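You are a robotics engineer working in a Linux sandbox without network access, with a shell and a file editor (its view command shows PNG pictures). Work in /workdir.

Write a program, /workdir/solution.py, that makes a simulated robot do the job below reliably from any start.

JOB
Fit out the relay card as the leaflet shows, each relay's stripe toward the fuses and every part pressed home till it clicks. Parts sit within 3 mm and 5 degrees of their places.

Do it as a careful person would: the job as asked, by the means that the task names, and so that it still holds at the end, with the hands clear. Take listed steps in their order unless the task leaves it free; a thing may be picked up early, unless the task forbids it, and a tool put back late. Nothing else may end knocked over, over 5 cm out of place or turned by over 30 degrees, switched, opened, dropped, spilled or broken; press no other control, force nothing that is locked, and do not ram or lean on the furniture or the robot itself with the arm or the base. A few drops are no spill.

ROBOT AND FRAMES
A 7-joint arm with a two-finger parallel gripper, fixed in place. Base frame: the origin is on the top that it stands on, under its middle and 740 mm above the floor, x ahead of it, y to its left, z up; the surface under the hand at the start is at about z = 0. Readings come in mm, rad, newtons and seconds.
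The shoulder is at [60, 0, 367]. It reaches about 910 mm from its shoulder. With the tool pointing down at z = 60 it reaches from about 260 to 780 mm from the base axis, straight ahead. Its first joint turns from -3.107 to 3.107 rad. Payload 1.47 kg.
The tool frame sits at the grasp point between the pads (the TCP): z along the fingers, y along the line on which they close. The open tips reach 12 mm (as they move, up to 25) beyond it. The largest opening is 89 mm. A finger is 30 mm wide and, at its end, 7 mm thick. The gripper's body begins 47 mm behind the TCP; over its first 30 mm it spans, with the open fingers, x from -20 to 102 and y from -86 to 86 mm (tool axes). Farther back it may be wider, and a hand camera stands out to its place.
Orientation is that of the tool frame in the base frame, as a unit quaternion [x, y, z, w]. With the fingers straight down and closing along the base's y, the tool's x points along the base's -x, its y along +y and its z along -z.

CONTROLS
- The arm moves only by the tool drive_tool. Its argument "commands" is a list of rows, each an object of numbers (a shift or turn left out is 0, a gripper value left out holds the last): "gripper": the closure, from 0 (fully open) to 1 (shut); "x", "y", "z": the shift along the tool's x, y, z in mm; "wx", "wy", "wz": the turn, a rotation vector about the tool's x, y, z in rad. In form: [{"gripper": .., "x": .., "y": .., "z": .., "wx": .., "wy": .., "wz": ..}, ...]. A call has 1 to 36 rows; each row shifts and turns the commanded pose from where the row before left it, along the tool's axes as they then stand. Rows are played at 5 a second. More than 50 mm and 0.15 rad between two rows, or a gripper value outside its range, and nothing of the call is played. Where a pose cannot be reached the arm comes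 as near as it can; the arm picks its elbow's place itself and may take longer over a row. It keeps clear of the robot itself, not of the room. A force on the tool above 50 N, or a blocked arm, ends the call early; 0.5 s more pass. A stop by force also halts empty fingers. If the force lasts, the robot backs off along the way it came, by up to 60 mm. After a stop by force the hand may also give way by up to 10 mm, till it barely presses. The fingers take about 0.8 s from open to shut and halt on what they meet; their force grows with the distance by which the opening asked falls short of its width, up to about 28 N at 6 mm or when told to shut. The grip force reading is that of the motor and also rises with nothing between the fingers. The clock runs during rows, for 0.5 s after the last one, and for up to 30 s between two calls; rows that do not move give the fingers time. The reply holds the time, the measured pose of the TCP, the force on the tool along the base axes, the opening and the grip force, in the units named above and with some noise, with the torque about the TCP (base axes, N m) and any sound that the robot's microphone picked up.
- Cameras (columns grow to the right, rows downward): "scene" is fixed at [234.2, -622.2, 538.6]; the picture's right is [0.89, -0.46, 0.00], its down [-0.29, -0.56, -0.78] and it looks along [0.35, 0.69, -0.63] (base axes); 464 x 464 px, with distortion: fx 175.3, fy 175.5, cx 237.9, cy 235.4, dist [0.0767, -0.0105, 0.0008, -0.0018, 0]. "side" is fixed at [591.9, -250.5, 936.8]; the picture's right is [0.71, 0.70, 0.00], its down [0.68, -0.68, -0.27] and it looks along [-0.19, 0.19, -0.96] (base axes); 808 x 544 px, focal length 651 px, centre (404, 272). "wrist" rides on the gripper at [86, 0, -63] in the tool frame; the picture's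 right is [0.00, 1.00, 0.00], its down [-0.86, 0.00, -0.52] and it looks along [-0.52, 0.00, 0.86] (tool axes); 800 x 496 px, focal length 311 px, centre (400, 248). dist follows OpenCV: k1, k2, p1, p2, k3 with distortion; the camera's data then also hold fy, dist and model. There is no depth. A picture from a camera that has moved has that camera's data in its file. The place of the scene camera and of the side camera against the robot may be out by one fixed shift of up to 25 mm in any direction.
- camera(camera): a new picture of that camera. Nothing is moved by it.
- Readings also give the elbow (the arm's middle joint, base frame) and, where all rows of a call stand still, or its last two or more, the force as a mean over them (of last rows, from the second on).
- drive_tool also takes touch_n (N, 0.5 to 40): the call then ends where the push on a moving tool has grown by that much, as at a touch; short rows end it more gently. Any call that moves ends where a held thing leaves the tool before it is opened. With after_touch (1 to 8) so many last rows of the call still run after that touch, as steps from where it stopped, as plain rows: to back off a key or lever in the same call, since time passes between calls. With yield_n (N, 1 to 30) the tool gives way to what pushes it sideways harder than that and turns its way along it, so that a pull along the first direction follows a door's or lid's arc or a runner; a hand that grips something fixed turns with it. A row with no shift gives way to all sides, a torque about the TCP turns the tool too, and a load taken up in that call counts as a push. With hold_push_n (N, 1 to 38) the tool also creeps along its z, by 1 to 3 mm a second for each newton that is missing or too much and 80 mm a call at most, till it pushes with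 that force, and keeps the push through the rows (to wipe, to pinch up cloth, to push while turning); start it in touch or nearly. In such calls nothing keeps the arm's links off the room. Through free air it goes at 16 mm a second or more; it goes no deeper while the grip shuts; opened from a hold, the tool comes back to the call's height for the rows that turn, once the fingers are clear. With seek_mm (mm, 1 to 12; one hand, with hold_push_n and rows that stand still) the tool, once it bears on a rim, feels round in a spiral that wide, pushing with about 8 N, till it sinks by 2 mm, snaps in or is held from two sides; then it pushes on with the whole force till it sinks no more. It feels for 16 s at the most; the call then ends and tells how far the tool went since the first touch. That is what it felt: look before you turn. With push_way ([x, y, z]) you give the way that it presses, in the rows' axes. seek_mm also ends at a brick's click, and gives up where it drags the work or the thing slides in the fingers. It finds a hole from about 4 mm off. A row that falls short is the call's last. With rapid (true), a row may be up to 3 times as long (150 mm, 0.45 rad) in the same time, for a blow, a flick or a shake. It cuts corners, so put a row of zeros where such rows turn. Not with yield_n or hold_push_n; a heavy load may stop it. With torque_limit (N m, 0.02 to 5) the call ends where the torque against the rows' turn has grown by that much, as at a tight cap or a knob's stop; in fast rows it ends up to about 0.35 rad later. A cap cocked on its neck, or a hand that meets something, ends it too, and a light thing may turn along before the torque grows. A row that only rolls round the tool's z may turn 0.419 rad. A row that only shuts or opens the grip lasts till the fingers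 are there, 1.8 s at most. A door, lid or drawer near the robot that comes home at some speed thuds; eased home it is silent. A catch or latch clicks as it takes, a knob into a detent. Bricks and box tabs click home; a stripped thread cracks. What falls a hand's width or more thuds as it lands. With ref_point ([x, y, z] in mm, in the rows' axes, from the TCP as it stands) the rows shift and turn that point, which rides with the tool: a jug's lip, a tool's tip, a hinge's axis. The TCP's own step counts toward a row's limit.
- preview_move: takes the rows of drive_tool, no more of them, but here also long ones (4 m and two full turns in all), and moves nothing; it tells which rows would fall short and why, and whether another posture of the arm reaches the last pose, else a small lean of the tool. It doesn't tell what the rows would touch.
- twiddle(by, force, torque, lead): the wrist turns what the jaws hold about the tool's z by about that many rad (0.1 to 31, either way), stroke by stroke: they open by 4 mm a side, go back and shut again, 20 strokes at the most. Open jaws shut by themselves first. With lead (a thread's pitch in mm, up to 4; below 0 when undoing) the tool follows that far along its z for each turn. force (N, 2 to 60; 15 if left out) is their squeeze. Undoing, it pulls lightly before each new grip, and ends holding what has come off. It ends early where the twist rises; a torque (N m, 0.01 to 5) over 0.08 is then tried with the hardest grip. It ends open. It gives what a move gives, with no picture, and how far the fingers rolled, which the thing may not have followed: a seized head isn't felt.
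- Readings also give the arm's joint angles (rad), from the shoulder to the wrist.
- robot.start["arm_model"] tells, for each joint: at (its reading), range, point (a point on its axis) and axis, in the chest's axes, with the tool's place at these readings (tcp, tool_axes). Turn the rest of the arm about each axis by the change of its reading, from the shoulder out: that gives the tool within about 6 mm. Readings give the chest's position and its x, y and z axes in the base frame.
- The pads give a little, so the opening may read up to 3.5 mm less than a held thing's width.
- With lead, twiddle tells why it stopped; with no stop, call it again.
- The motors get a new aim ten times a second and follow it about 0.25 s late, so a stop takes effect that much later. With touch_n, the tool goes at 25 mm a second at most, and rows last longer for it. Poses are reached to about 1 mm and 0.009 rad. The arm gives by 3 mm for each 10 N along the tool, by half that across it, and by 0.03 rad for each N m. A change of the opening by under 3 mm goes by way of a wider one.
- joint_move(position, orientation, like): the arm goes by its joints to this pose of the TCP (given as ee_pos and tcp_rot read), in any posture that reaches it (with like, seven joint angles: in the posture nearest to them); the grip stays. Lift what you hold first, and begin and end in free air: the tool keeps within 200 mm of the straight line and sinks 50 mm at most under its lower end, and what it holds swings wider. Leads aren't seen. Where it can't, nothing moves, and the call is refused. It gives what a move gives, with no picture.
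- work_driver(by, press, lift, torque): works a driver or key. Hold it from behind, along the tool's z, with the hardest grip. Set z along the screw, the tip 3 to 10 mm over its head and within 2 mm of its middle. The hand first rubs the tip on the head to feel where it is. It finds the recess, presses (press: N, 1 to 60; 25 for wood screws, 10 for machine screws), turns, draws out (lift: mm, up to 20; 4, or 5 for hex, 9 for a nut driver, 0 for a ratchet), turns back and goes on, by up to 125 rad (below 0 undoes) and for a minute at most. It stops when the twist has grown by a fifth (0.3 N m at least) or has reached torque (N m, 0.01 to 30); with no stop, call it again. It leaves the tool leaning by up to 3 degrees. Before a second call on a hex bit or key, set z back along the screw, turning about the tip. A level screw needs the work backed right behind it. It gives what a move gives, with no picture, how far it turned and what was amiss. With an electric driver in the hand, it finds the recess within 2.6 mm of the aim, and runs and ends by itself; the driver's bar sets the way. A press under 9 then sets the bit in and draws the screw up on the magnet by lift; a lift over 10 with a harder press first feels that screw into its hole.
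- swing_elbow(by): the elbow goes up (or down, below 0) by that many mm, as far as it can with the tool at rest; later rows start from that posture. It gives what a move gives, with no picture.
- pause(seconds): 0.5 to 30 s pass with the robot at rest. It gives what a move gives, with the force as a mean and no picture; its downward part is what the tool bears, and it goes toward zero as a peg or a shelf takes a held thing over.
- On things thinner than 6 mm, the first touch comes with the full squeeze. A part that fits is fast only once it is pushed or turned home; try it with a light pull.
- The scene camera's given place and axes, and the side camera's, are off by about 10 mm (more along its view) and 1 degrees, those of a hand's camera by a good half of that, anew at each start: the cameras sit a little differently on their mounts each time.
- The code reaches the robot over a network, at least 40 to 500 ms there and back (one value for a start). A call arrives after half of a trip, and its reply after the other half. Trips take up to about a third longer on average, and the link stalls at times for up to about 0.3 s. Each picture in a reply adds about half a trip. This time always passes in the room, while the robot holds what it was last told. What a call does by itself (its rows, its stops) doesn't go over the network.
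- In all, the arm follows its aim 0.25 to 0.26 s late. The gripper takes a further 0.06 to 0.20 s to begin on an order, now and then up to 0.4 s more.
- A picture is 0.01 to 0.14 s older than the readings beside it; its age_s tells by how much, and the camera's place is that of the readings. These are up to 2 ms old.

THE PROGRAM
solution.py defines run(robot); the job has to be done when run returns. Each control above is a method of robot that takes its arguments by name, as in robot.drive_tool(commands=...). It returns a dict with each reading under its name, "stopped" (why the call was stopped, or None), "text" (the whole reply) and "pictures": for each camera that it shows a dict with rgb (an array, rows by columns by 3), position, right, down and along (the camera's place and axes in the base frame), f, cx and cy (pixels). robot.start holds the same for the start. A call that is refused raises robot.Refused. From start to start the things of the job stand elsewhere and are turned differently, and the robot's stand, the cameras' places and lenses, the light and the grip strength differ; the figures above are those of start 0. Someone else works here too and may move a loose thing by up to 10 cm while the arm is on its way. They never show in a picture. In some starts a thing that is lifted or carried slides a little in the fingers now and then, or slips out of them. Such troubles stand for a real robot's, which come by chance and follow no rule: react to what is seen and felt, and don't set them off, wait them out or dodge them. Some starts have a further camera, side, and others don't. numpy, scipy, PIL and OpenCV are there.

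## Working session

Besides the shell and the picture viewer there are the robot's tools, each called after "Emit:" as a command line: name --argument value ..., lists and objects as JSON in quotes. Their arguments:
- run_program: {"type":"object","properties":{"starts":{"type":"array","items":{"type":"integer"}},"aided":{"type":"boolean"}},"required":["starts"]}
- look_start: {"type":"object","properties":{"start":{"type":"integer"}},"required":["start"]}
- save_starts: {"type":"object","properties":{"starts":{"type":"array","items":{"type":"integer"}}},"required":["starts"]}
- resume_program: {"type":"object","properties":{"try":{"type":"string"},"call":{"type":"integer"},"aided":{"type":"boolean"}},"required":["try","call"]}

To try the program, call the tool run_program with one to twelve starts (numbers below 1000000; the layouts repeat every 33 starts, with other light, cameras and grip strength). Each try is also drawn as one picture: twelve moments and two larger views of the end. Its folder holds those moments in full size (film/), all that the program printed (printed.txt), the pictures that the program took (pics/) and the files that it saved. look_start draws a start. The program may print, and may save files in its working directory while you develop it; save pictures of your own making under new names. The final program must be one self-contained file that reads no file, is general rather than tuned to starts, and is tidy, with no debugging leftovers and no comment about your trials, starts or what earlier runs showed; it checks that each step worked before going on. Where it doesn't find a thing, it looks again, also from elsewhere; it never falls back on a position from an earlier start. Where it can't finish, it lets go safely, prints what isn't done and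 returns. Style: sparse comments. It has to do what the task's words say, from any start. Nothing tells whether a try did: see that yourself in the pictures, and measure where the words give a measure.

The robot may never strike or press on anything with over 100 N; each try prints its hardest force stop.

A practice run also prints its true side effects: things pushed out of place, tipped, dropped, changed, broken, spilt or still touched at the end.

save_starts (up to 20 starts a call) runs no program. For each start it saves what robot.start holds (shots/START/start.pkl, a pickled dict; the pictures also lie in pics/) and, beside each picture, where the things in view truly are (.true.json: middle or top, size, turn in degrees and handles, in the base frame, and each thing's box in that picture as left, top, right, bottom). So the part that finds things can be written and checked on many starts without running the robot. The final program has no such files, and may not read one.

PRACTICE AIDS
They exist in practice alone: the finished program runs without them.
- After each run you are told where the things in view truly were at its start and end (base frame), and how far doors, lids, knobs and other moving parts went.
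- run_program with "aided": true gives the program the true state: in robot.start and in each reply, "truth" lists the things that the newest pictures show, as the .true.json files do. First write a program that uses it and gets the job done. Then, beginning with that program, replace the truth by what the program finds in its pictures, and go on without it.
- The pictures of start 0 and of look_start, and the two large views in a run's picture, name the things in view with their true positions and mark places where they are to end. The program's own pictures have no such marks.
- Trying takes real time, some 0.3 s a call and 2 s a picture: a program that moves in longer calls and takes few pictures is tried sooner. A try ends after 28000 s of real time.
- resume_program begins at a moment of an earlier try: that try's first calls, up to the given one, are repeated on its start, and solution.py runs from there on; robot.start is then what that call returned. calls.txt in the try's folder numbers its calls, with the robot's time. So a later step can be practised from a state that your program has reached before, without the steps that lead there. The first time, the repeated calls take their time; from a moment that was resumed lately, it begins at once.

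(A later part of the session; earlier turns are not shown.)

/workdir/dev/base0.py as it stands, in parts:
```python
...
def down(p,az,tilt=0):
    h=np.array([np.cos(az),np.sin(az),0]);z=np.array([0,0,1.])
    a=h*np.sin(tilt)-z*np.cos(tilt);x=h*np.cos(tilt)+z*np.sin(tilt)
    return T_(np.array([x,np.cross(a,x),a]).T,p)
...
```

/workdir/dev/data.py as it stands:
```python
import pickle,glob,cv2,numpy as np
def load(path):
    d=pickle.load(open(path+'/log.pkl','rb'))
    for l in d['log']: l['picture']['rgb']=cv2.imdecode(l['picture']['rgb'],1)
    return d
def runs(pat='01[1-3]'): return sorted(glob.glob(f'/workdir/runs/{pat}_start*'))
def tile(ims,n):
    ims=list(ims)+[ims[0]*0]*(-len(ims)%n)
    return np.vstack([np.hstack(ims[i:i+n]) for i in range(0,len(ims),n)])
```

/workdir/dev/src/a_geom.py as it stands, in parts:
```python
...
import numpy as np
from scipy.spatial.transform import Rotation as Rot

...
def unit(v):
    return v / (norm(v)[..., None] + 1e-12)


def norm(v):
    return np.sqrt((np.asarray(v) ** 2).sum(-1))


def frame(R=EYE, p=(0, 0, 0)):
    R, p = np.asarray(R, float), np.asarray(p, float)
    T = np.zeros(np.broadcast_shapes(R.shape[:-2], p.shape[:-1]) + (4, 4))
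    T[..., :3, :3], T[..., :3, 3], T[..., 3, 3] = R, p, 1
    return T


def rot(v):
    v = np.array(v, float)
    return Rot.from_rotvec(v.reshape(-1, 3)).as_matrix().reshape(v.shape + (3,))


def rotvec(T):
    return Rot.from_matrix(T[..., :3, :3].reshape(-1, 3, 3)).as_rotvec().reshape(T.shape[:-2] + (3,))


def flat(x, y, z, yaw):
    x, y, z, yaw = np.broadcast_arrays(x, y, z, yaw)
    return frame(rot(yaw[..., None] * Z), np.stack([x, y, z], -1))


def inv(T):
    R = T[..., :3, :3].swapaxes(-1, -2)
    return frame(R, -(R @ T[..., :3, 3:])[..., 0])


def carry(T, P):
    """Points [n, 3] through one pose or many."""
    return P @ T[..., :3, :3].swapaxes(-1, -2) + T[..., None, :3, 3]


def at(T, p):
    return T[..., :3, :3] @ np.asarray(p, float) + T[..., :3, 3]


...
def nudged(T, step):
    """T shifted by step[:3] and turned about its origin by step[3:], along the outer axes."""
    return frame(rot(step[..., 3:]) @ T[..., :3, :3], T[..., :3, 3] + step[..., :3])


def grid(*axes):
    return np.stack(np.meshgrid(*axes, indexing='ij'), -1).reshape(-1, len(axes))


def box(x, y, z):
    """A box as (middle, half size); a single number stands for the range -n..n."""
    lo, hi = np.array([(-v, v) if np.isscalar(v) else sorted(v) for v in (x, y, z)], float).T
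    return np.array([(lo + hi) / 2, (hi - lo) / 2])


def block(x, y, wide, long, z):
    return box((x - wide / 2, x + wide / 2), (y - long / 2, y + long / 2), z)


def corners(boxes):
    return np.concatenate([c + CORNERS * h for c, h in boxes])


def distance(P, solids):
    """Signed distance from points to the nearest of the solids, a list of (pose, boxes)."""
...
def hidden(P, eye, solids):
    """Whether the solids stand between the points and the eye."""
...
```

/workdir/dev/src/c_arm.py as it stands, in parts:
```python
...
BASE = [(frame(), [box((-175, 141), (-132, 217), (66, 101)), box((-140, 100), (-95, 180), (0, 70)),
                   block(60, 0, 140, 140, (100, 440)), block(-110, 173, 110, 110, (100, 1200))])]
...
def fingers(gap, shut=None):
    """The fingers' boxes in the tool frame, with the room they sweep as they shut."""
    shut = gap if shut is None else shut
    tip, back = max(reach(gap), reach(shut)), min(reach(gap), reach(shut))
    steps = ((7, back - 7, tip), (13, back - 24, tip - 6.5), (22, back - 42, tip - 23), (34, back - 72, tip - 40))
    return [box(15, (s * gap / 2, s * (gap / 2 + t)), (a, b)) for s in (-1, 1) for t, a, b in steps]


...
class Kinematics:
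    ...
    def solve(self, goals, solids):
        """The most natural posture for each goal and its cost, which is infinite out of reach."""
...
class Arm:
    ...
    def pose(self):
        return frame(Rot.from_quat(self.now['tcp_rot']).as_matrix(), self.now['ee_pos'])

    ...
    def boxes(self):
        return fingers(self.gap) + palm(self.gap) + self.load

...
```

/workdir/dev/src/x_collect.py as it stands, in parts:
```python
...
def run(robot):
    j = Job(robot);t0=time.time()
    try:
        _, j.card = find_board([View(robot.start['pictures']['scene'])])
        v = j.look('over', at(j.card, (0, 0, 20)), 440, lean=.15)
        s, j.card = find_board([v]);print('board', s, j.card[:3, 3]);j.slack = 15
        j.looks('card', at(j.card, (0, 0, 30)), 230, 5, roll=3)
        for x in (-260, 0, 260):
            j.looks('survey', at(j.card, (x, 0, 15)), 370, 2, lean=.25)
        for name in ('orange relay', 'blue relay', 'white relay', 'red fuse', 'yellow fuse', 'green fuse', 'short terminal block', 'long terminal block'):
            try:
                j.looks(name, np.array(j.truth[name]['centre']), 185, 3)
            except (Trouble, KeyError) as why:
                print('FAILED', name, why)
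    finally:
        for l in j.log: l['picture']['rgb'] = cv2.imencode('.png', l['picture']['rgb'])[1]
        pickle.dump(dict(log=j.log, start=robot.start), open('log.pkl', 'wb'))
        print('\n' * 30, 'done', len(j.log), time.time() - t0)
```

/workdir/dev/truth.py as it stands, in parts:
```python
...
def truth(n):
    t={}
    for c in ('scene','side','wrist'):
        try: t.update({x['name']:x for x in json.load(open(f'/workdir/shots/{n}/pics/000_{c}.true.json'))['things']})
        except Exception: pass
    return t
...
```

View /workdir/dev/a.jpg

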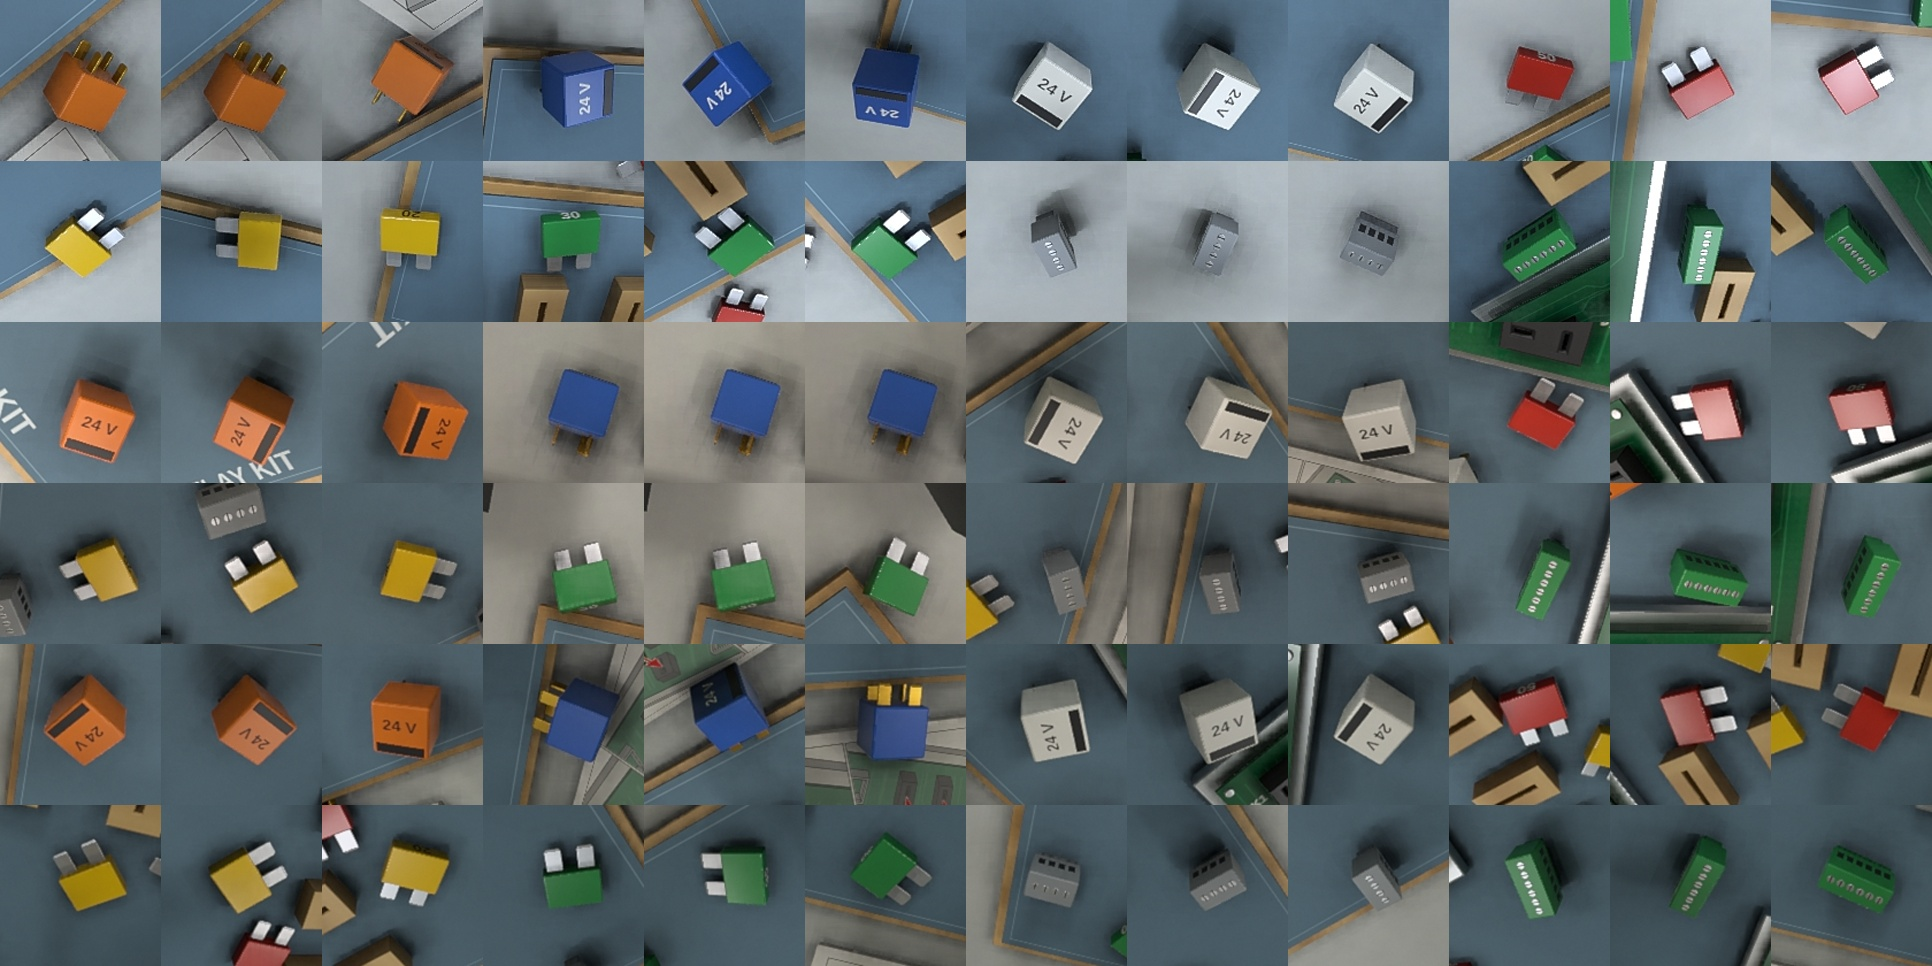

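View /workdir/dev/b.jpg

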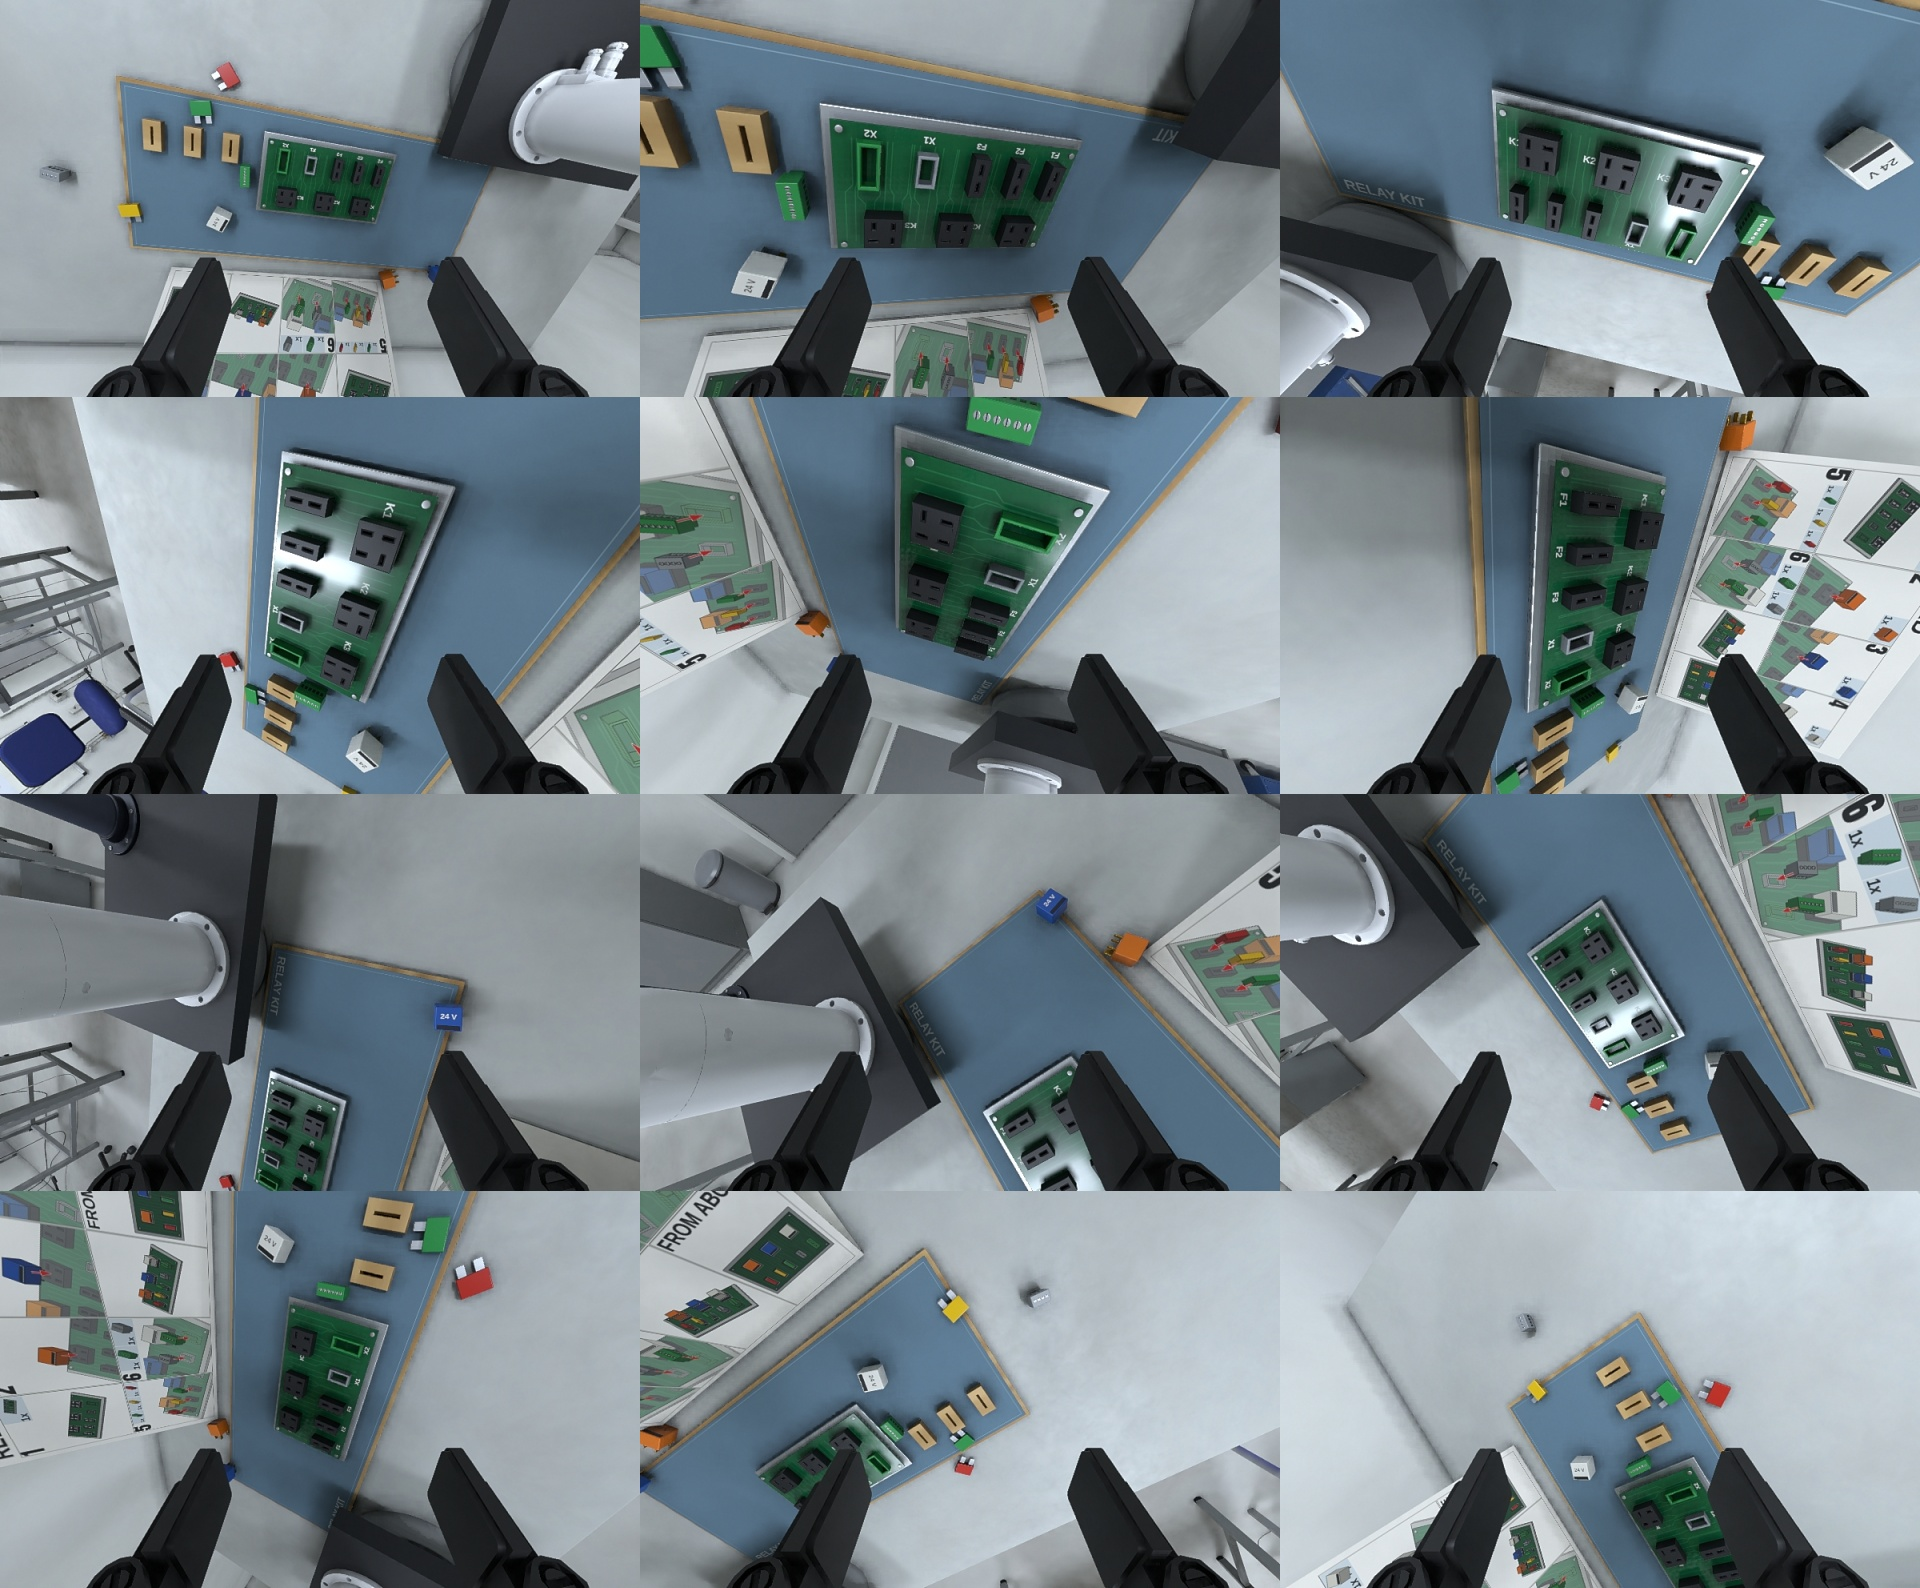

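```bash
cd /workdir/dev; cat > src/b_things.py <<'E'


# ---------------------------------------------------------------- the things

BODY, DARK, METAL, OTHER = range(4)


class Shape:
    """Boxes and flat marks as the camera sees them, sampled along their edges and over their faces."""

    def __init__(self, pieces, step=2., bevel=0.):
        self.pieces = pieces
        self.boxes = [b for b, _ in pieces if b[1].min() > 0]
        self.middle = pieces[0][0][0]
        edges, skin = [], []
        for n, ((c, h), paint) in enumerate(pieces):
            spots = [np.linspace(-s, s, int(2 * s / step) + 2) for s in h]
            spots = [(s[1:] + s[:-1]) / 2 for s in spots]
            sides = [(-1, 1) if h[i] else (np.sign(c[i] - self.middle[i]),) for i in range(3)]
            for i, j, k in (0, 1, 2), (1, 2, 0), (2, 0, 1):
                for a, b in itertools.product(sides[j], sides[k]) if h[i] > 1 else ():
                    u, v = a * EYE[j], b * EYE[k]
                    faces = np.r_[u if h[k] else v, v if h[j] else u]
                    edges += [np.r_[c + (u + v) * h + s * EYE[i], EYE[i], faces, 2 * h[i] / len(spots[i]), n]
                              for s in spots[i]]
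                for a in sides[i] if h[j] * h[k] and paint != OTHER else ():
                    cells = grid(spots[j], spots[k])
                    skin += [np.r_[c + a * h * EYE[i] + s @ EYE[[j, k]], a * EYE[i], 4 * h[j] * h[k] / len(cells), paint]
                             for s in cells]
        edges, skin = np.array(edges), np.reshape(skin, (-1, 8))
        self.edge, self.along, self.face, self.flank = edges[:, :12].reshape(-1, 4, 3).swapaxes(0, 1)
        self.length, self.piece = edges[:, 12], edges[:, 13].astype(int)
        self.bevel = bevel * (self.piece == 0)[:, None]
        marked = distance(skin[:, :3], [(frame(), [b for b, _ in pieces if b[1].min() == 0])]) < .4
        skin = skin[~marked | (skin[:, 7] != BODY)]
        self.skin, self.normal, self.area, self.paint = skin[:, :3], skin[:, 3:6], skin[:, 6], skin[:, 7].astype(int)

    def outline(self, eye):
        """The edge points as they show from eyes [..., 3] in the shape's own frame, and which do show."""
        ray = unit(eye[..., None, :] - self.edge)
        a, b = (ray * self.face).sum(-1)[..., None], (ray * self.flank).sum(-1)[..., None]
        crease = (a > 0) & (b > 0)
        out = unit(np.where(crease, 1, np.abs(b)) * self.face + np.where(crease, 1, np.abs(a)) * self.flank)
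        shown = np.where(crease, np.minimum(a, b), np.maximum(a, b))[..., 0] > .12
        return self.edge + self.bevel * (out - self.face - self.flank), shown


class Kind:
    """A sort of part. Its origin is under the middle of its body, and its legs point down."""

    def __init__(self, size, legs, marks, paint, bevel, symmetric):
        self.body = block(0, 0, size[0], size[1], (0, size[2]))
        self.boxes = [self.body] + legs
        self.legs = -corners(legs)[:, 2].min()
        pieces = [(self.body, BODY)] + [(b, paint) for b in legs] + marks
        self.shape, self.rough = Shape(pieces, 1.6, bevel), Shape(pieces[:1], 4.5, bevel)
        self.turns = flat(0, 0, 0, [0, np.pi][:1 + symmetric])


def terminal(long, poles):
    ys = (np.arange(poles) - (poles - 1) / 2) * 5
    marks = [(block(s * 7.5, y, 0, 3.2, (6, 10)), DARK) for s in (-1, 1) for y in ys]
    marks += [(block(0, y, 3.2, 3.2, (17.5, 17.5)), METAL) for y in ys]
    return Kind((15, long, 17.5), [block(0, 0, 10, long - 2, (-8.5, 0))], marks, BODY, .6, True)


RELAY = Kind((28, 28, 26), [block(x, y, *((6, 1.2) if x + y == 16 else (1.2, 6)), (-10, 0)) for x in (-8, 8) for y in (-8, 8)],
             [(box(12, (-13, -8), (26, 26)), DARK)], METAL, 1.2, False)
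FUSE = Kind((9, 29, 21), [block(0, y, 1, 8, (-12, 0)) for y in (-8, 8)], [], METAL, 1.2, True)
SHORT, LONG = terminal(24, 4), terminal(34, 6)

# The leaflet's steps: name, kind, colour, and the socket's place, width and length on the card.
STEPS = [('orange relay', RELAY, 'orange', (-65, 30, 41), 31.2, 31.2),
         ('blue relay', RELAY, 'blue', (0, 30, 41), 31.2, 31.2),
         ('white relay', RELAY, 'white', (65, 30, 41), 31.2, 31.2),
         ('red fuse', FUSE, 'red', (-82, -30, 41), 13.5, 35.6),
         ('yellow fuse', FUSE, 'yellow', (-46, -30, 41), 13.5, 35.6),
         ('green fuse', FUSE, 'green', (-10, -30, 41), 13.5, 35.6),
         ('short terminal block', SHORT, 'grey', (34, -30, 37), 16, 28.2),
         ('long terminal block', LONG, 'green', (78, -30, 37), 16, 38.2)]

CARD = Shape([(b, OTHER) for b in [box(112.4, 67.5, (9, 18.7)), box(105, 60, (25.4, 27))]
              + [block(x, y, w, l, (27, z)) for *_, (x, y, z), w, l in STEPS]], 3)
BOARD = Shape([(b, OTHER) for b in [block(0, 35, 640, 280, (0, 9))]
               + [block(x, -34, 24, 44, (9, 23)) for x in (160, 215, 270)]], 6)
LEAN = frame(rot(-.535 * X))
LEAFLET = Shape([(b, OTHER) for b in [box(210, (0, 1), (0, 303))]
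                 + [box((x, x + 100), (0, 0), (12, 143)) for x in (-200, -100, 0, 100)]], 6)
E
cat > src/d_see.py <<'E'


# ---------------------------------------------------------------- seeing

# Hue, its tolerance and the least saturation of the coloured parts.
HUES = {'orange': (23, 11, .55), 'blue': (224, 13, .42), 'red': (358, 13, .25), 'yellow': (48, 9, .45),
        'green': (133, 20, .28)}
CUBE = Rot.create_group('O').as_matrix()


def sample(image, uv, how=cv2.INTER_LINEAR):
    """The image at the pixel positions; zero outside it."""
    spots = np.clip(uv, -9, 9999).astype(np.float32).reshape(-1, 2)
    rows = np.resize(spots, (len(spots) // 512 + 1, 512, 2))
    values = cv2.remap(image, rows, None, how).reshape((-1,) + image.shape[2:])
    return values[:len(spots)].reshape(uv.shape[:-1] + image.shape[2:])


def blur(image, sigma):
    return cv2.GaussianBlur(image.astype(np.float32), (0, 0), sigma)


def whiteness(rgb):
    """The colour cast, from the brighter and paler pixels."""
    px = rgb[::4, ::4].reshape(-1, 3) + 1.
    px = px[(px.min(1) >= np.percentile(px.min(1), 60)) & (px.max(1) <= max(250, np.percentile(px.max(1), 80)))]
    return np.median(px / px.mean(1, keepdims=True), 0)


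class View:
    """A picture with its camera, and the hand's pose and opening if the camera rides on it."""

    def __init__(self, picture, white=None):
        self.white = whiteness(picture['rgb']) if white is None else white
        self.rgb = blur(picture['rgb'] / self.white, .6)
        axes = Rot.from_matrix(np.array([picture['right'], picture['down'], picture['along']]).T).as_matrix()
        self.pose = frame(axes, picture['position'])
        self.f = np.array([picture['f'], picture.get('fy', picture['f'])])
        self.centre = np.array([picture['cx'], picture['cy']]) - .5
        self.bend = picture.get('dist', (0, 0))[:2]
        self.hand, self.blinds, self.maps = None, [], {}

    @property
    def eye(self):
        return self.pose[:3, 3]

    def project(self, P):
        Q = (P - self.eye) @ self.pose[:3, :3]
        u = Q[..., :2] / np.maximum(Q[..., 2:], 1e-3)
        if any(self.bend):
            r = np.minimum((u * u).sum(-1, keepdims=True), 4)
            u = u * (1 + self.bend[0] * r + self.bend[1] * r * r)
        return u * self.f + self.centre

    def shows(self, P, solids=(), border=5):
        uv = self.project(P)
        inside = ((uv > border) & (uv < np.array(self.rgb.shape[1::-1]) - 1 - border)).all(-1)
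        return inside & ~hidden(P, self.eye, self.blinds + list(solids))

    def lines(self, sigma):
        """Thin edges as vectors of twice their direction, spread out by sigma."""
        if 'lines' not in self.maps:
            tone = np.sqrt(self.rgb + 4)
            gx, gy = (cv2.Sobel(tone, cv2.CV_32F, *d, scale=1 / 8) for d in ((1, 0), (0, 1)))
            twice = np.dstack([(gx * gx - gy * gy).sum(2), 2 * (gx * gy).sum(2)])
            size, way = np.sqrt(norm(twice)), np.arctan2(twice[..., 1], twice[..., 0]) / 2
            dx, dy = ((1000 * size * f(way)).astype(np.int16) for f in (np.cos, np.sin))
            thin = cv2.Canny(dx, dy, 60, 110, L2gradient=True) > 0
            self.maps['lines'] = unit(twice) * (thin * np.minimum(size / .35, 1))[..., None]
        if sigma not in self.maps:
            self.maps[sigma] = blur(self.maps['lines'] * 2.5 * sigma, sigma)
        return self.maps[sigma]

    def paints(self, colour):
        """How far each pixel looks like the part's body, a dark mark or metal, from -1 to 1."""
        if colour not in self.maps:
            hue, _, value = cv2.cvtColor(self.rgb, cv2.COLOR_RGB2HSV).transpose(2, 0, 1)
            rich = (value - self.rgb.min(2)) / (value + 8)
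            pale = (.17 - rich) * 14
            if colour in HUES:
                middle, wide, least = HUES[colour]
                body = np.minimum(3 - 3 * np.abs((hue - middle + 180) % 360 - 180) / wide, (rich - least) * 10)
            else:
                body = np.minimum(np.minimum(pale, (value - 35) / 15), self.odd() * 1.3 - .3)
            around = cv2.dilate(blur(value, 1.5), np.ones((9, 9)))
            dark = np.minimum((.6 - value / (around + 1)) * 6, (110 - value) / 20)
            brass = np.minimum(3 - np.abs(hue - 42) / 5, (rich - .45) * 8)
            metal = np.maximum(brass, np.minimum(pale, self.odd() * 1.3 - .3))
            self.maps[colour] = np.clip(np.dstack([body, dark, metal]), -1, 1).astype(np.float32)
        return self.maps[colour]

    def odd(self):
        """How far each pixel differs from its surroundings, from 0 to 1."""
        if 'odd' not in self.maps:
            small = np.clip(self.rgb[::4, ::4], 0, 255).astype(np.uint8)
            ground = cv2.resize(cv2.medianBlur(small, 27), self.rgb.shape[1::-1])
            self.maps['odd'] = np.minimum(norm(np.log((self.rgb + 10) / (ground + 10.))) / .3, 1)
        return self.maps['odd']


def rate(shape, poses, views, sigma, colour=None, solids=None):
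    """How well each pose explains the views' edges and colours; about 1 for each when it does fully."""
    total = np.zeros(len(poses))
    for v in views:
        eye = at(inv(poses), v.eye)
        P, shown = shape.outline(eye)
        uv = v.project(carry(poses, P))
        if solids is not None:
            shown &= ~hidden(P, eye[:, None], [(frame(), shape.boxes)]) & v.shows(carry(poses, P), solids)
        way = v.project(carry(poses, P + shape.along)) - uv
        weight = shown * norm(way) * shape.length
        tx, ty = np.moveaxis(unit(way), -1, 0)
        match = (sample(v.lines(sigma), uv) * np.stack([ty * ty - tx * tx, -2 * tx * ty], -1)).sum(-1)
        total += (weight * np.minimum(match, 1)).sum(1) / (weight.sum(1) + 20)
        if colour:
            weight = shape.area * np.maximum(0, (unit(eye[:, None] - shape.skin) * shape.normal).sum(-1))
            usual, P = shape.area.sum() / 4, carry(poses, shape.skin)
            if solids is not None:
                weight *= ~hidden(shape.skin, eye[:, None], [(frame(), shape.boxes)]) & v.shows(P, solids)
            match = sample(v.paints(colour), v.project(P))[:, np.arange(len(shape.paint)), shape.paint]
            total += (weight * match * np.where(shape.paint == DARK, 3, 1)).sum(1) / usual
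    return total / max(len(views), 1)


def climb(poses, score, spread, rounds=8, tries=16, shrink=.78):
    """Improves each pose by random steps; returns the poses, best first, with their scores."""
    rng, n = np.random.default_rng(1), len(poses)
    for i in range(rounds):
        steps = rng.normal(size=(n, tries, 6)) * spread * shrink ** i * (rng.random((n, tries, 6)) < .6)
        steps[:, 0] = 0
        trial = nudged(poses[:, None], steps)
        scores = score(trial.reshape(-1, 4, 4)).reshape(n, tries)
        poses = trial[np.arange(n), scores.argmax(1)]
    order = np.argsort(-scores.max(1))
    return poses[order], scores.max(1)[order]


def measure(shape, T, view, radius, shown):
    """Finds the shape's edges in the view, to a fraction of a pixel.

    Returns the edge points, the gradient of their miss in space, the miss in pixels and a weight.
    """
    P, facing = shape.outline(at(inv(T), view.eye))
    P, along = carry(T, P)[shown & facing], shape.along[shown & facing] @ T[:3, :3].T
    uv = view.project(P)
    way = unit(view.project(P + along) - uv)
    normal, s = way[:, ::-1] * [-1, 1], np.arange(-radius - 1, radius + 1.01, .5)
    across = uv[:, None] + normal[:, None] * s[:, None]
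    profile = sum(sample(view.rgb, across + k * way[:, None], cv2.INTER_CUBIC) for k in (-1.3, 0, 1.3)) / 3
    slope, s = norm(profile[:, 2:] - profile[:, :-2]), s[2:-2]
    a, b, c = slope[:, :-2], slope[:, 1:-1], slope[:, 2:]
    merit = ((b >= a) & (b > c) & (b > 3)) * np.minimum(b, 35) * np.exp(-(s / radius) ** 2)
    best = np.arange(len(P)), merit.argmax(1)
    miss = (s + .25 * (a - c) / np.minimum(a - 2 * b + c, -1e-6))[best]
    depth = (P - view.eye) @ view.pose[:3, 2]
    pull = np.c_[normal * view.f, -(normal * (uv - view.centre)).sum(1)] @ view.pose[:3, :3].T / depth[:, None]
    return P, pull, miss, (merit[best] > 0) * np.minimum(b[best] / 15, 1)


def in_sight(shape, T, view, solids):
    return view.shows(carry(T, shape.edge), list(solids) + [(T, shape.boxes)])


def refine(shape, T, views, solids=(), radii=(4, 3, 2, 2, 1.5, 1.5), slack=(9, 9, 9, .3, .3, .3), axes=EYE):
    """Fits the pose to the edges; slack is how far it may well be from T, along and about the axes."""
    shown, first = [in_sight(shape, T, v, solids) for v in views], T
    turn = np.kron(np.eye(2), axes)
    prior = turn @ np.diag(np.array(slack, float) ** -2) @ turn.T
    for radius in radii:
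        found = [measure(shape, T, v, radius, s) for v, s in zip(views, shown)]
        P, pull, miss, weight = map(np.concatenate, zip(*found))
        J = np.c_[pull, np.cross(P - T[:3, 3], pull)]
        gone, step = np.r_[(T - first)[:3, 3], rotvec(T @ inv(first))], np.zeros(6)
        for _ in range(4):
            A = J.T * weight / (1 + ((miss - J @ step) * 4 / radius) ** 2)
            step = np.linalg.solve(A @ J + prior, A @ miss - prior @ gone)
        T = nudged(T, step)
    return T


def calibrate(card, mount, views, solids):
    """The card's pose and the camera's true mount, from views in which the hand is turned differently."""
    marks, seen = corners(CARD.boxes[:3]), []
    for v in views:
        steps = grid(*[np.arange(-18, 19, 6)] * 2, [-9, 0, 9], [0], [0], [-.03, 0, .03])
        tries = nudged(card, steps)
        tries = tries[np.argsort(-rate(CARD, tries, [v], 3.))[:6]]
        T = climb(tries, lambda T: rate(CARD, T, [v], 1.5), [3, 3, 4, .02, .02, .02])[0][0]
        seen.append(carry(inv(v.pose) @ refine(CARD, T, [v], solids), marks))

    def apart(x):
        return np.ravel([carry(v.hand @ mount @ nudged(frame(), x[6:]), s) - carry(nudged(card, x[:6]), marks)
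                         for v, s in zip(views, seen)])

    x = least_squares(apart, np.zeros(12), loss='cauchy', x_scale=[50, 50, 50, 1, 1, 1] * 2).x
    card, mount = flat(*nudged(card, x[:6])[:3, 3], rotvec(nudged(card, x[:6]))[2]), mount @ nudged(frame(), x[6:])
    damping = np.diag([1, 1, 1, 1e12, 1e12, 1] + [1] * 6) * .01
    for radius in 4, 3, 2, 2, 1.5, 1.5, 1.5:
        rows = []
        for v in views:
            v.pose = v.hand @ mount
            P, pull, miss, weight = measure(CARD, card, v, radius, in_sight(CARD, card, v, solids))
            R = v.pose[:3, :3]
            rows.append(np.c_[pull, np.cross(P - card[:3, 3], pull), -pull @ R, -np.cross(P - v.eye, pull) @ R, miss, weight])
        rows = np.vstack(rows)
        J, miss, weight, step = rows[:, :12], rows[:, 12], rows[:, 13], np.zeros(12)
        for _ in range(4):
            A = J.T * weight / (1 + ((miss - J @ step) * 4 / radius) ** 2)
            step = np.linalg.solve(A @ J + damping, A @ miss)
        card, mount = nudged(card, step[:6]), mount @ nudged(frame(), step[6:])
    return card, mount, np.median(np.abs(miss[weight > 0]))


def find_board(views):
    """Where the blue board with the card on it lies, roughly, and how well that fits (up to 1)."""
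    cell, n = 6, 400
    ground = (grid(np.arange(n), np.arange(n), [n / 2 + 2]) - n / 2) * cell
    blue = 0
    for v in views:
        r, g, b = np.log(v.rgb + 8).transpose(2, 0, 1)
        score = np.where(b - g > .36, -1, np.clip(np.minimum((b - r - .17) * 10, (b - g + .02) * 20), -1, 1))
        blue = blue + sample(score.astype(np.float32), v.project(ground)).reshape(n, n) / len(views)
    spots = (grid(np.arange(141), np.arange(141), [70]) - 70) * cell
    best = None, -1
    for yaw in np.radians(np.arange(0, 360, 3)):
        x, y, _ = (spots @ rot(yaw * Z)).T
        mask = np.where((abs(x) < 312) & (abs(y - 35) < 132), 1., -1. * (abs(x) < 350) * (abs(y - 35) < 170))
        mask[(abs(x) < 113) & (abs(y) < 68)] = -1.5
        fit = cv2.matchTemplate(blue, (mask / np.abs(mask).sum()).reshape(141, 141).astype(np.float32), cv2.TM_CCORR)
        i, j = np.unravel_index(fit.argmax(), fit.shape)
        if fit[i, j] > best[1]:
            best = flat((i + 70 - n / 2) * cell, (j + 70 - n / 2) * cell, 0, yaw), fit[i, j]
    return best
E
sed -i 's/^from scipy.spatial.transform/from scipy.optimize import least_squares\nfrom scipy.spatial.transform/' src/a_geom.py
cat > lib.py <<'E'
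import os,sys,time
os.environ['OMP_NUM_THREADS']='1'
for f in ('a_geom','b_things','c_arm','d_see'): exec(compile(open(f'/workdir/dev/src/{f}.py').read(),f,'exec'))
from data import *
cv2.setNumThreads(1)
np.set_printoptions(precision=2,suppress=True,linewidth=200)
def tool(now): return frame(Rot.from_quat(now['tcp_rot']).as_matrix(),now['ee_pos'])
def mkviews(d):
    m0=inv(tool(d['start']))@View(d['start']['pictures']['wrist']).pose
    white=whiteness(d['log'][0]['picture']['rgb']);V=[]
    for l in d['log']:
        v=View(l['picture'],white);v.hand=frame((v.pose@inv(m0))[:3,:3],l['now']['ee_pos']);v.pose=v.hand@m0;v.tag=l['tag'];v.truth={t['name']:t for t in l['truth'] or []}
        v.blinds=[(v.hand,fingers(l['now']['finger_gap']))];V.append(v)
    return V,m0
def draw(v,items,centre=None,half=70,z=2,gamma=.8):
    im=(255*np.clip(v.rgb[...,::-1]/255,0,1)**gamma).astype(np.uint8)
    o=np.zeros(2)
    if centre is not None:
        o=np.round(v.project(np.asarray(centre,float))-half);im=cv2.warpAffine(im,np.float32([[1,0,-o[0]],[0,1,-o[1]]]),(2*half,2*half))
    im=cv2.resize(im,None,fx=z,fy=z,interpolation=cv2.INTER_CUBIC)
    for shape,T in items:
        P,sh=shape.outline(at(inv(T),v.eye));sh&=in_sight(shape,T,v,[])
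        for p in ((v.project(carry(T,P[sh]))-o+.5)*z-.5).round().astype(int):
            if 0<=p[0]<im.shape[1] and 0<=p[1]<im.shape[0]: im[p[1],p[0]]=(255,0,255)
    return im
E
cat > t_cal.py <<'E'
exec(open('lib.py').read())
out={}
for r in runs():
    d=load(r);V,m0=mkviews(d);t0=time.time()
    card,s=find_board(V[:1])
    card,mount,mad=calibrate(card,m0,[v for v in V if v.tag=='card'],BASE)
    c=[v.truth['relay card'] for v in V if 'relay card' in v.truth][0]
    off=np.mean([l['picture']['position']-at(v.hand,[86,0,-63]) for l,v in zip(d['log'],V)],0)
    D=inv(m0)@mount
    print(r[-8:],'card err',card[:3,3]-[*c['centre'][:2],0],round((np.degrees(rotvec(card)[2])-c['yaw']+180)%360-180,2),'off',off,'D',D[:3,3],np.degrees(rotvec(D)),'mad %.2f'%mad,'%.1fs'%(time.time()-t0))
    out[r]=card,mount
pickle.dump(out,open('cal.pkl','wb'))
E
python t_cal.py
```

```text
_start36 card err [-0.07 -0.1  -0.08] -0.06 off [ 0.4  -0.58  0.35] D [-4.11 -1.69  1.35] [-0.29  0.17  0.16] mad 0.36 13.4s
_start37 card err [ 0.41  0.11 -0.21] 0.14 off [-0.69  0.51  0.31] D [-7.35 -5.93  2.83] [ 0.07 -0.05  0.16] mad 0.37 12.4s
_start52 card err [0.2  0.25 0.23] 0.02 off [-1.03 -0.2   0.39] D [-4.79  5.17  2.48] [0.1  0.21 0.36] mad 0.29 12.4s
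```

```bash
cd /workdir/dev; python - <<'E'
import re
s=open('src/b_things.py').read()
a=s.index('class Kind:');b=s.index('def terminal')
s=s[:a]+'''class Kind:
    """A sort of part. Its origin is in the middle of its body, and its legs point down."""

    def __init__(self, size, legs, marks, paint, bevel, symmetric):
        self.half = np.array(size) / 2
        pieces = [(block(0, 0, size[0], size[1], (0, size[2])), BODY)] + [(b, paint) for b in legs] + marks
        pieces = [(b - [self.half * Z, 0 * Z], paint) for b, paint in pieces]
        self.shape, self.rough = Shape(pieces, 1.6, bevel), Shape(pieces[:1], 5, bevel)
        self.boxes = self.shape.boxes
        self.legs = -corners(legs)[:, 2].min()
        self.turns = flat(0, 0, 0, [0, np.pi][:1 + symmetric])
        alike = [R for R in Rot.create_group('O').as_matrix() if norm(np.abs(R) @ self.half - self.half) < 2.5]
        self.alike = frame([R for R in alike if not symmetric or R[:, 0].sum() > 0])


'''+s[b:]
open('src/b_things.py','w').write(s)
s=open('src/d_see.py').read()
s=s.replace("CUBE = Rot.create_group('O').as_matrix()\n","")
a=s.index('def calibrate')
s=s[:a]+'''def search(kind, colour, guess, views, solids, spread=3.):
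    """The pose of a part near the guessed place, its rating, and that of the best different pose."""
    rng, n = np.random.default_rng(2), 1500
    rests = rot([0 * Z, X * np.pi / 2, Y * np.pi / 2])[rng.integers(3, size=n)]
    tilts = rng.normal(size=(n, 3)) * [1, 1, 0] * rng.choice([0, 0, .2, .6], (n, 1))
    tries = frame(rot(tilts) @ rot(rng.random((n, 1)) * np.pi * Z) @ rests, guess + rng.normal(size=(n, 3)) * spread)
    grain = min(3., round(3 * views[0].f[0] / norm(views[0].eye - guess)) / 2 + .5)
    tries = tries[np.argsort(-rate(kind.rough, tries, views, grain, colour))[:20]]
    tries = climb(tries, lambda T: rate(kind.rough, T, views, grain, colour), [2.5] * 3 + [.2] * 3, 6, 12)[0]
    tries = climb(tries[:8], lambda T: rate(kind.rough, T, views, 1.2, colour), [1] * 3 + [.08] * 3, 5, 12)[0]
    bodies = []
    for T in tries:
        if len(bodies) < 3 and all(mismatch(T @ kind.turns[:, None] @ kind.alike, B).min() > 4 for B in bodies):
            bodies.append(T)
    solids = nearby(solids, guess)
    tries = np.concatenate([T @ kind.alike for T in bodies])
    tries = tries[np.argsort(-rate(kind.shape, tries, views, 1.5, colour, solids))[:5]]
    tries = np.array([refine(kind.shape, T, views, solids, (3, 2, 2, 1.5, 1.5)) for T in tries])
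    scores = rate(kind.shape, tries, views, 1., colour, solids)
    best = tries[scores.argmax()]
    return best, scores.max(), scores[mismatch(tries[:, None] @ kind.turns, best).min(1) > 8].max(initial=0)


def mismatch(A, B):
    """How far apart two poses of a part are, a turn counted at 15 mm from its middle."""
    return norm((A - B)[..., :3, 3]) + 15 * norm(rotvec(A @ inv(B)))


def nearby(solids, place, within=70):
    """Those boxes of the solids that come near the place."""
    kept = [(T, [b for b in boxes if distance(place, [(T, [b])]) < within]) for T, boxes in solids]
    return [s for s in kept if s[1]]


'''+s[a:]
open('src/d_see.py','w').write(s)
E
cat > t_fit.py <<'E'
exec(open('lib.py').read())
cal=pickle.load(open('cal.pkl','rb'));ims=[];res={}
for r in runs(*sys.argv[1:2]):
    d=load(r);V,m0=mkviews(d);card,mount=cal[r]
    for v in V: v.pose=v.hand@mount
    solids=[(card,CARD.boxes+BOARD.boxes)]
    for name,kind,colour,*_ in STEPS:
        vs=[v for v in V if v.tag==name]
        if not vs: continue
        t=[v.truth[name] for v in V[:V.index(vs[-1])+1] if name in v.truth][-1];t0=time.time()
        T,s,s2=search(kind,colour,np.array(t['centre'])+[1,-2,2],vs,solids)
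        c=at(T,-kind.legs/2*Z)
        print(r[-4:],name[:12].ljust(12),'s %.2f %.2f'%(s,s2),'err',c-t['centre'],'tilt %.0f/%d'%(np.degrees(np.arccos(T[2,2])),t['tilt']),'yaw %.1f/%d'%(np.degrees(np.arctan2(T[1,0],T[0,0])),t['yaw']),'%.1fs'%(time.time()-t0))
        res[r,name]=T;ims+=[draw(v,[(kind.shape,T)],T[:3,3],40) for v in vs]
        for v in vs: v.maps={}
pickle.dump(res,open('fits.pkl','wb'));cv2.imwrite('a.jpg',tile(ims,12))
E
python t_fit.py
```

```text
rt36 orange relay s 1.26 1.10 err [ 0.65 -0.41 -1.04] tilt 90/90 yaw -155.1/-155 3.5s
rt36 blue relay   s 1.16 0.59 err [-0.08 -0.47 -0.28] tilt 2/0 yaw 11.2/12 3.4s
rt36 white relay  s 1.58 1.00 err [-0.27 -0.18 -0.37] tilt 1/0 yaw 157.5/157 3.3s
rt36 red fuse     s 1.43 0.81 err [-0.   -0.18 -0.55] tilt 90/90 yaw 40.1/128 2.0s
rt36 yellow fuse  s 1.60 0.95 err [-0.21 -0.43 -0.83] tilt 90/90 yaw 72.1/106 1.9s
rt36 green fuse   s 1.58 0.62 err [-0.16 -0.19 -0.79] tilt 90/90 yaw 5.0/42 2.2s
rt36 short termin s 1.01 0.88 err [-0.15 -0.37 -0.07] tilt 1/0 yaw 169.9/-10 1.9s
rt36 long termina s 0.93 0.57 err [-0.48 -0.25 -0.35] tilt 1/0 yaw 92.8/-88 2.3s
rt37 orange relay s 1.10 0.55 err [ 0.56  0.14 -0.54] tilt 0/0 yaw -144.0/-144 3.3s
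rt37 blue relay   s 1.05 1.01 err [ 0.17 -0.57 -2.18] tilt 85/90 yaw 174.3/173 4.6s
rt37 white relay  s 1.55 1.01 err [ 0.24  0.1  -0.81] tilt 1/0 yaw 29.6/30 3.2s
rt37 red fuse     s 1.32 0.22 err [ 0.36  0.41 -0.8 ] tilt 89/90 yaw -78.5/-101 1.9s
rt37 yellow fuse  s 1.52 0.74 err [ 0.12  0.18 -0.71] tilt 90/90 yaw -9.1/151 2.1s
rt37 green fuse   s 1.63 1.24 err [ 0.64  0.68 -0.31] tilt 69/69 yaw -77.5/-79 2.0s
rt37 short termin s 0.97 0.80 err [ 0.28  0.05 -0.53] tilt 1/0 yaw 114.3/115 1.9s
rt37 long termina s 1.01 0.68 err [ 0.38  0.48 -0.4 ] tilt 0/0 yaw 169.2/-11 2.3s
rt52 orange relay s 1.21 0.60 err [ 0.16 -0.02 -0.1 ] tilt 1/0 yaw 146.9/147 3.4s
rt52 blue relay   s 0.99 0.83 err [0.61 0.19 0.12] tilt 61/60 yaw 96.6/96 5.0s
rt52 white relay  s 1.56 1.15 err [ 0.12 -0.04 -0.18] tilt 1/0 yaw -21.4/-22 3.5s
rt52 red fuse     s 1.70 0.65 err [ 0.22 -0.11 -0.65] tilt 90/90 yaw 78.2/147 1.8s
rt52 yellow fuse  s 1.64 0.61 err [ 0.22 -0.11 -0.48] tilt 90/90 yaw -117.1/119 2.0s
rt52 green fuse   s 1.62 0.66 err [ 0.07 -0.27 -0.59] tilt 90/90 yaw 77.2/-4 1.9s
rt52 short termin s 0.97 0.73 err [ 0.12 -0.   -0.25] tilt 1/0 yaw 88.0/-92 2.0s
rt52 long termina s 0.95 0.56 err [ 0.05  0.29 -0.2 ] tilt 2/0 yaw 78.1/78 2.2s
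```

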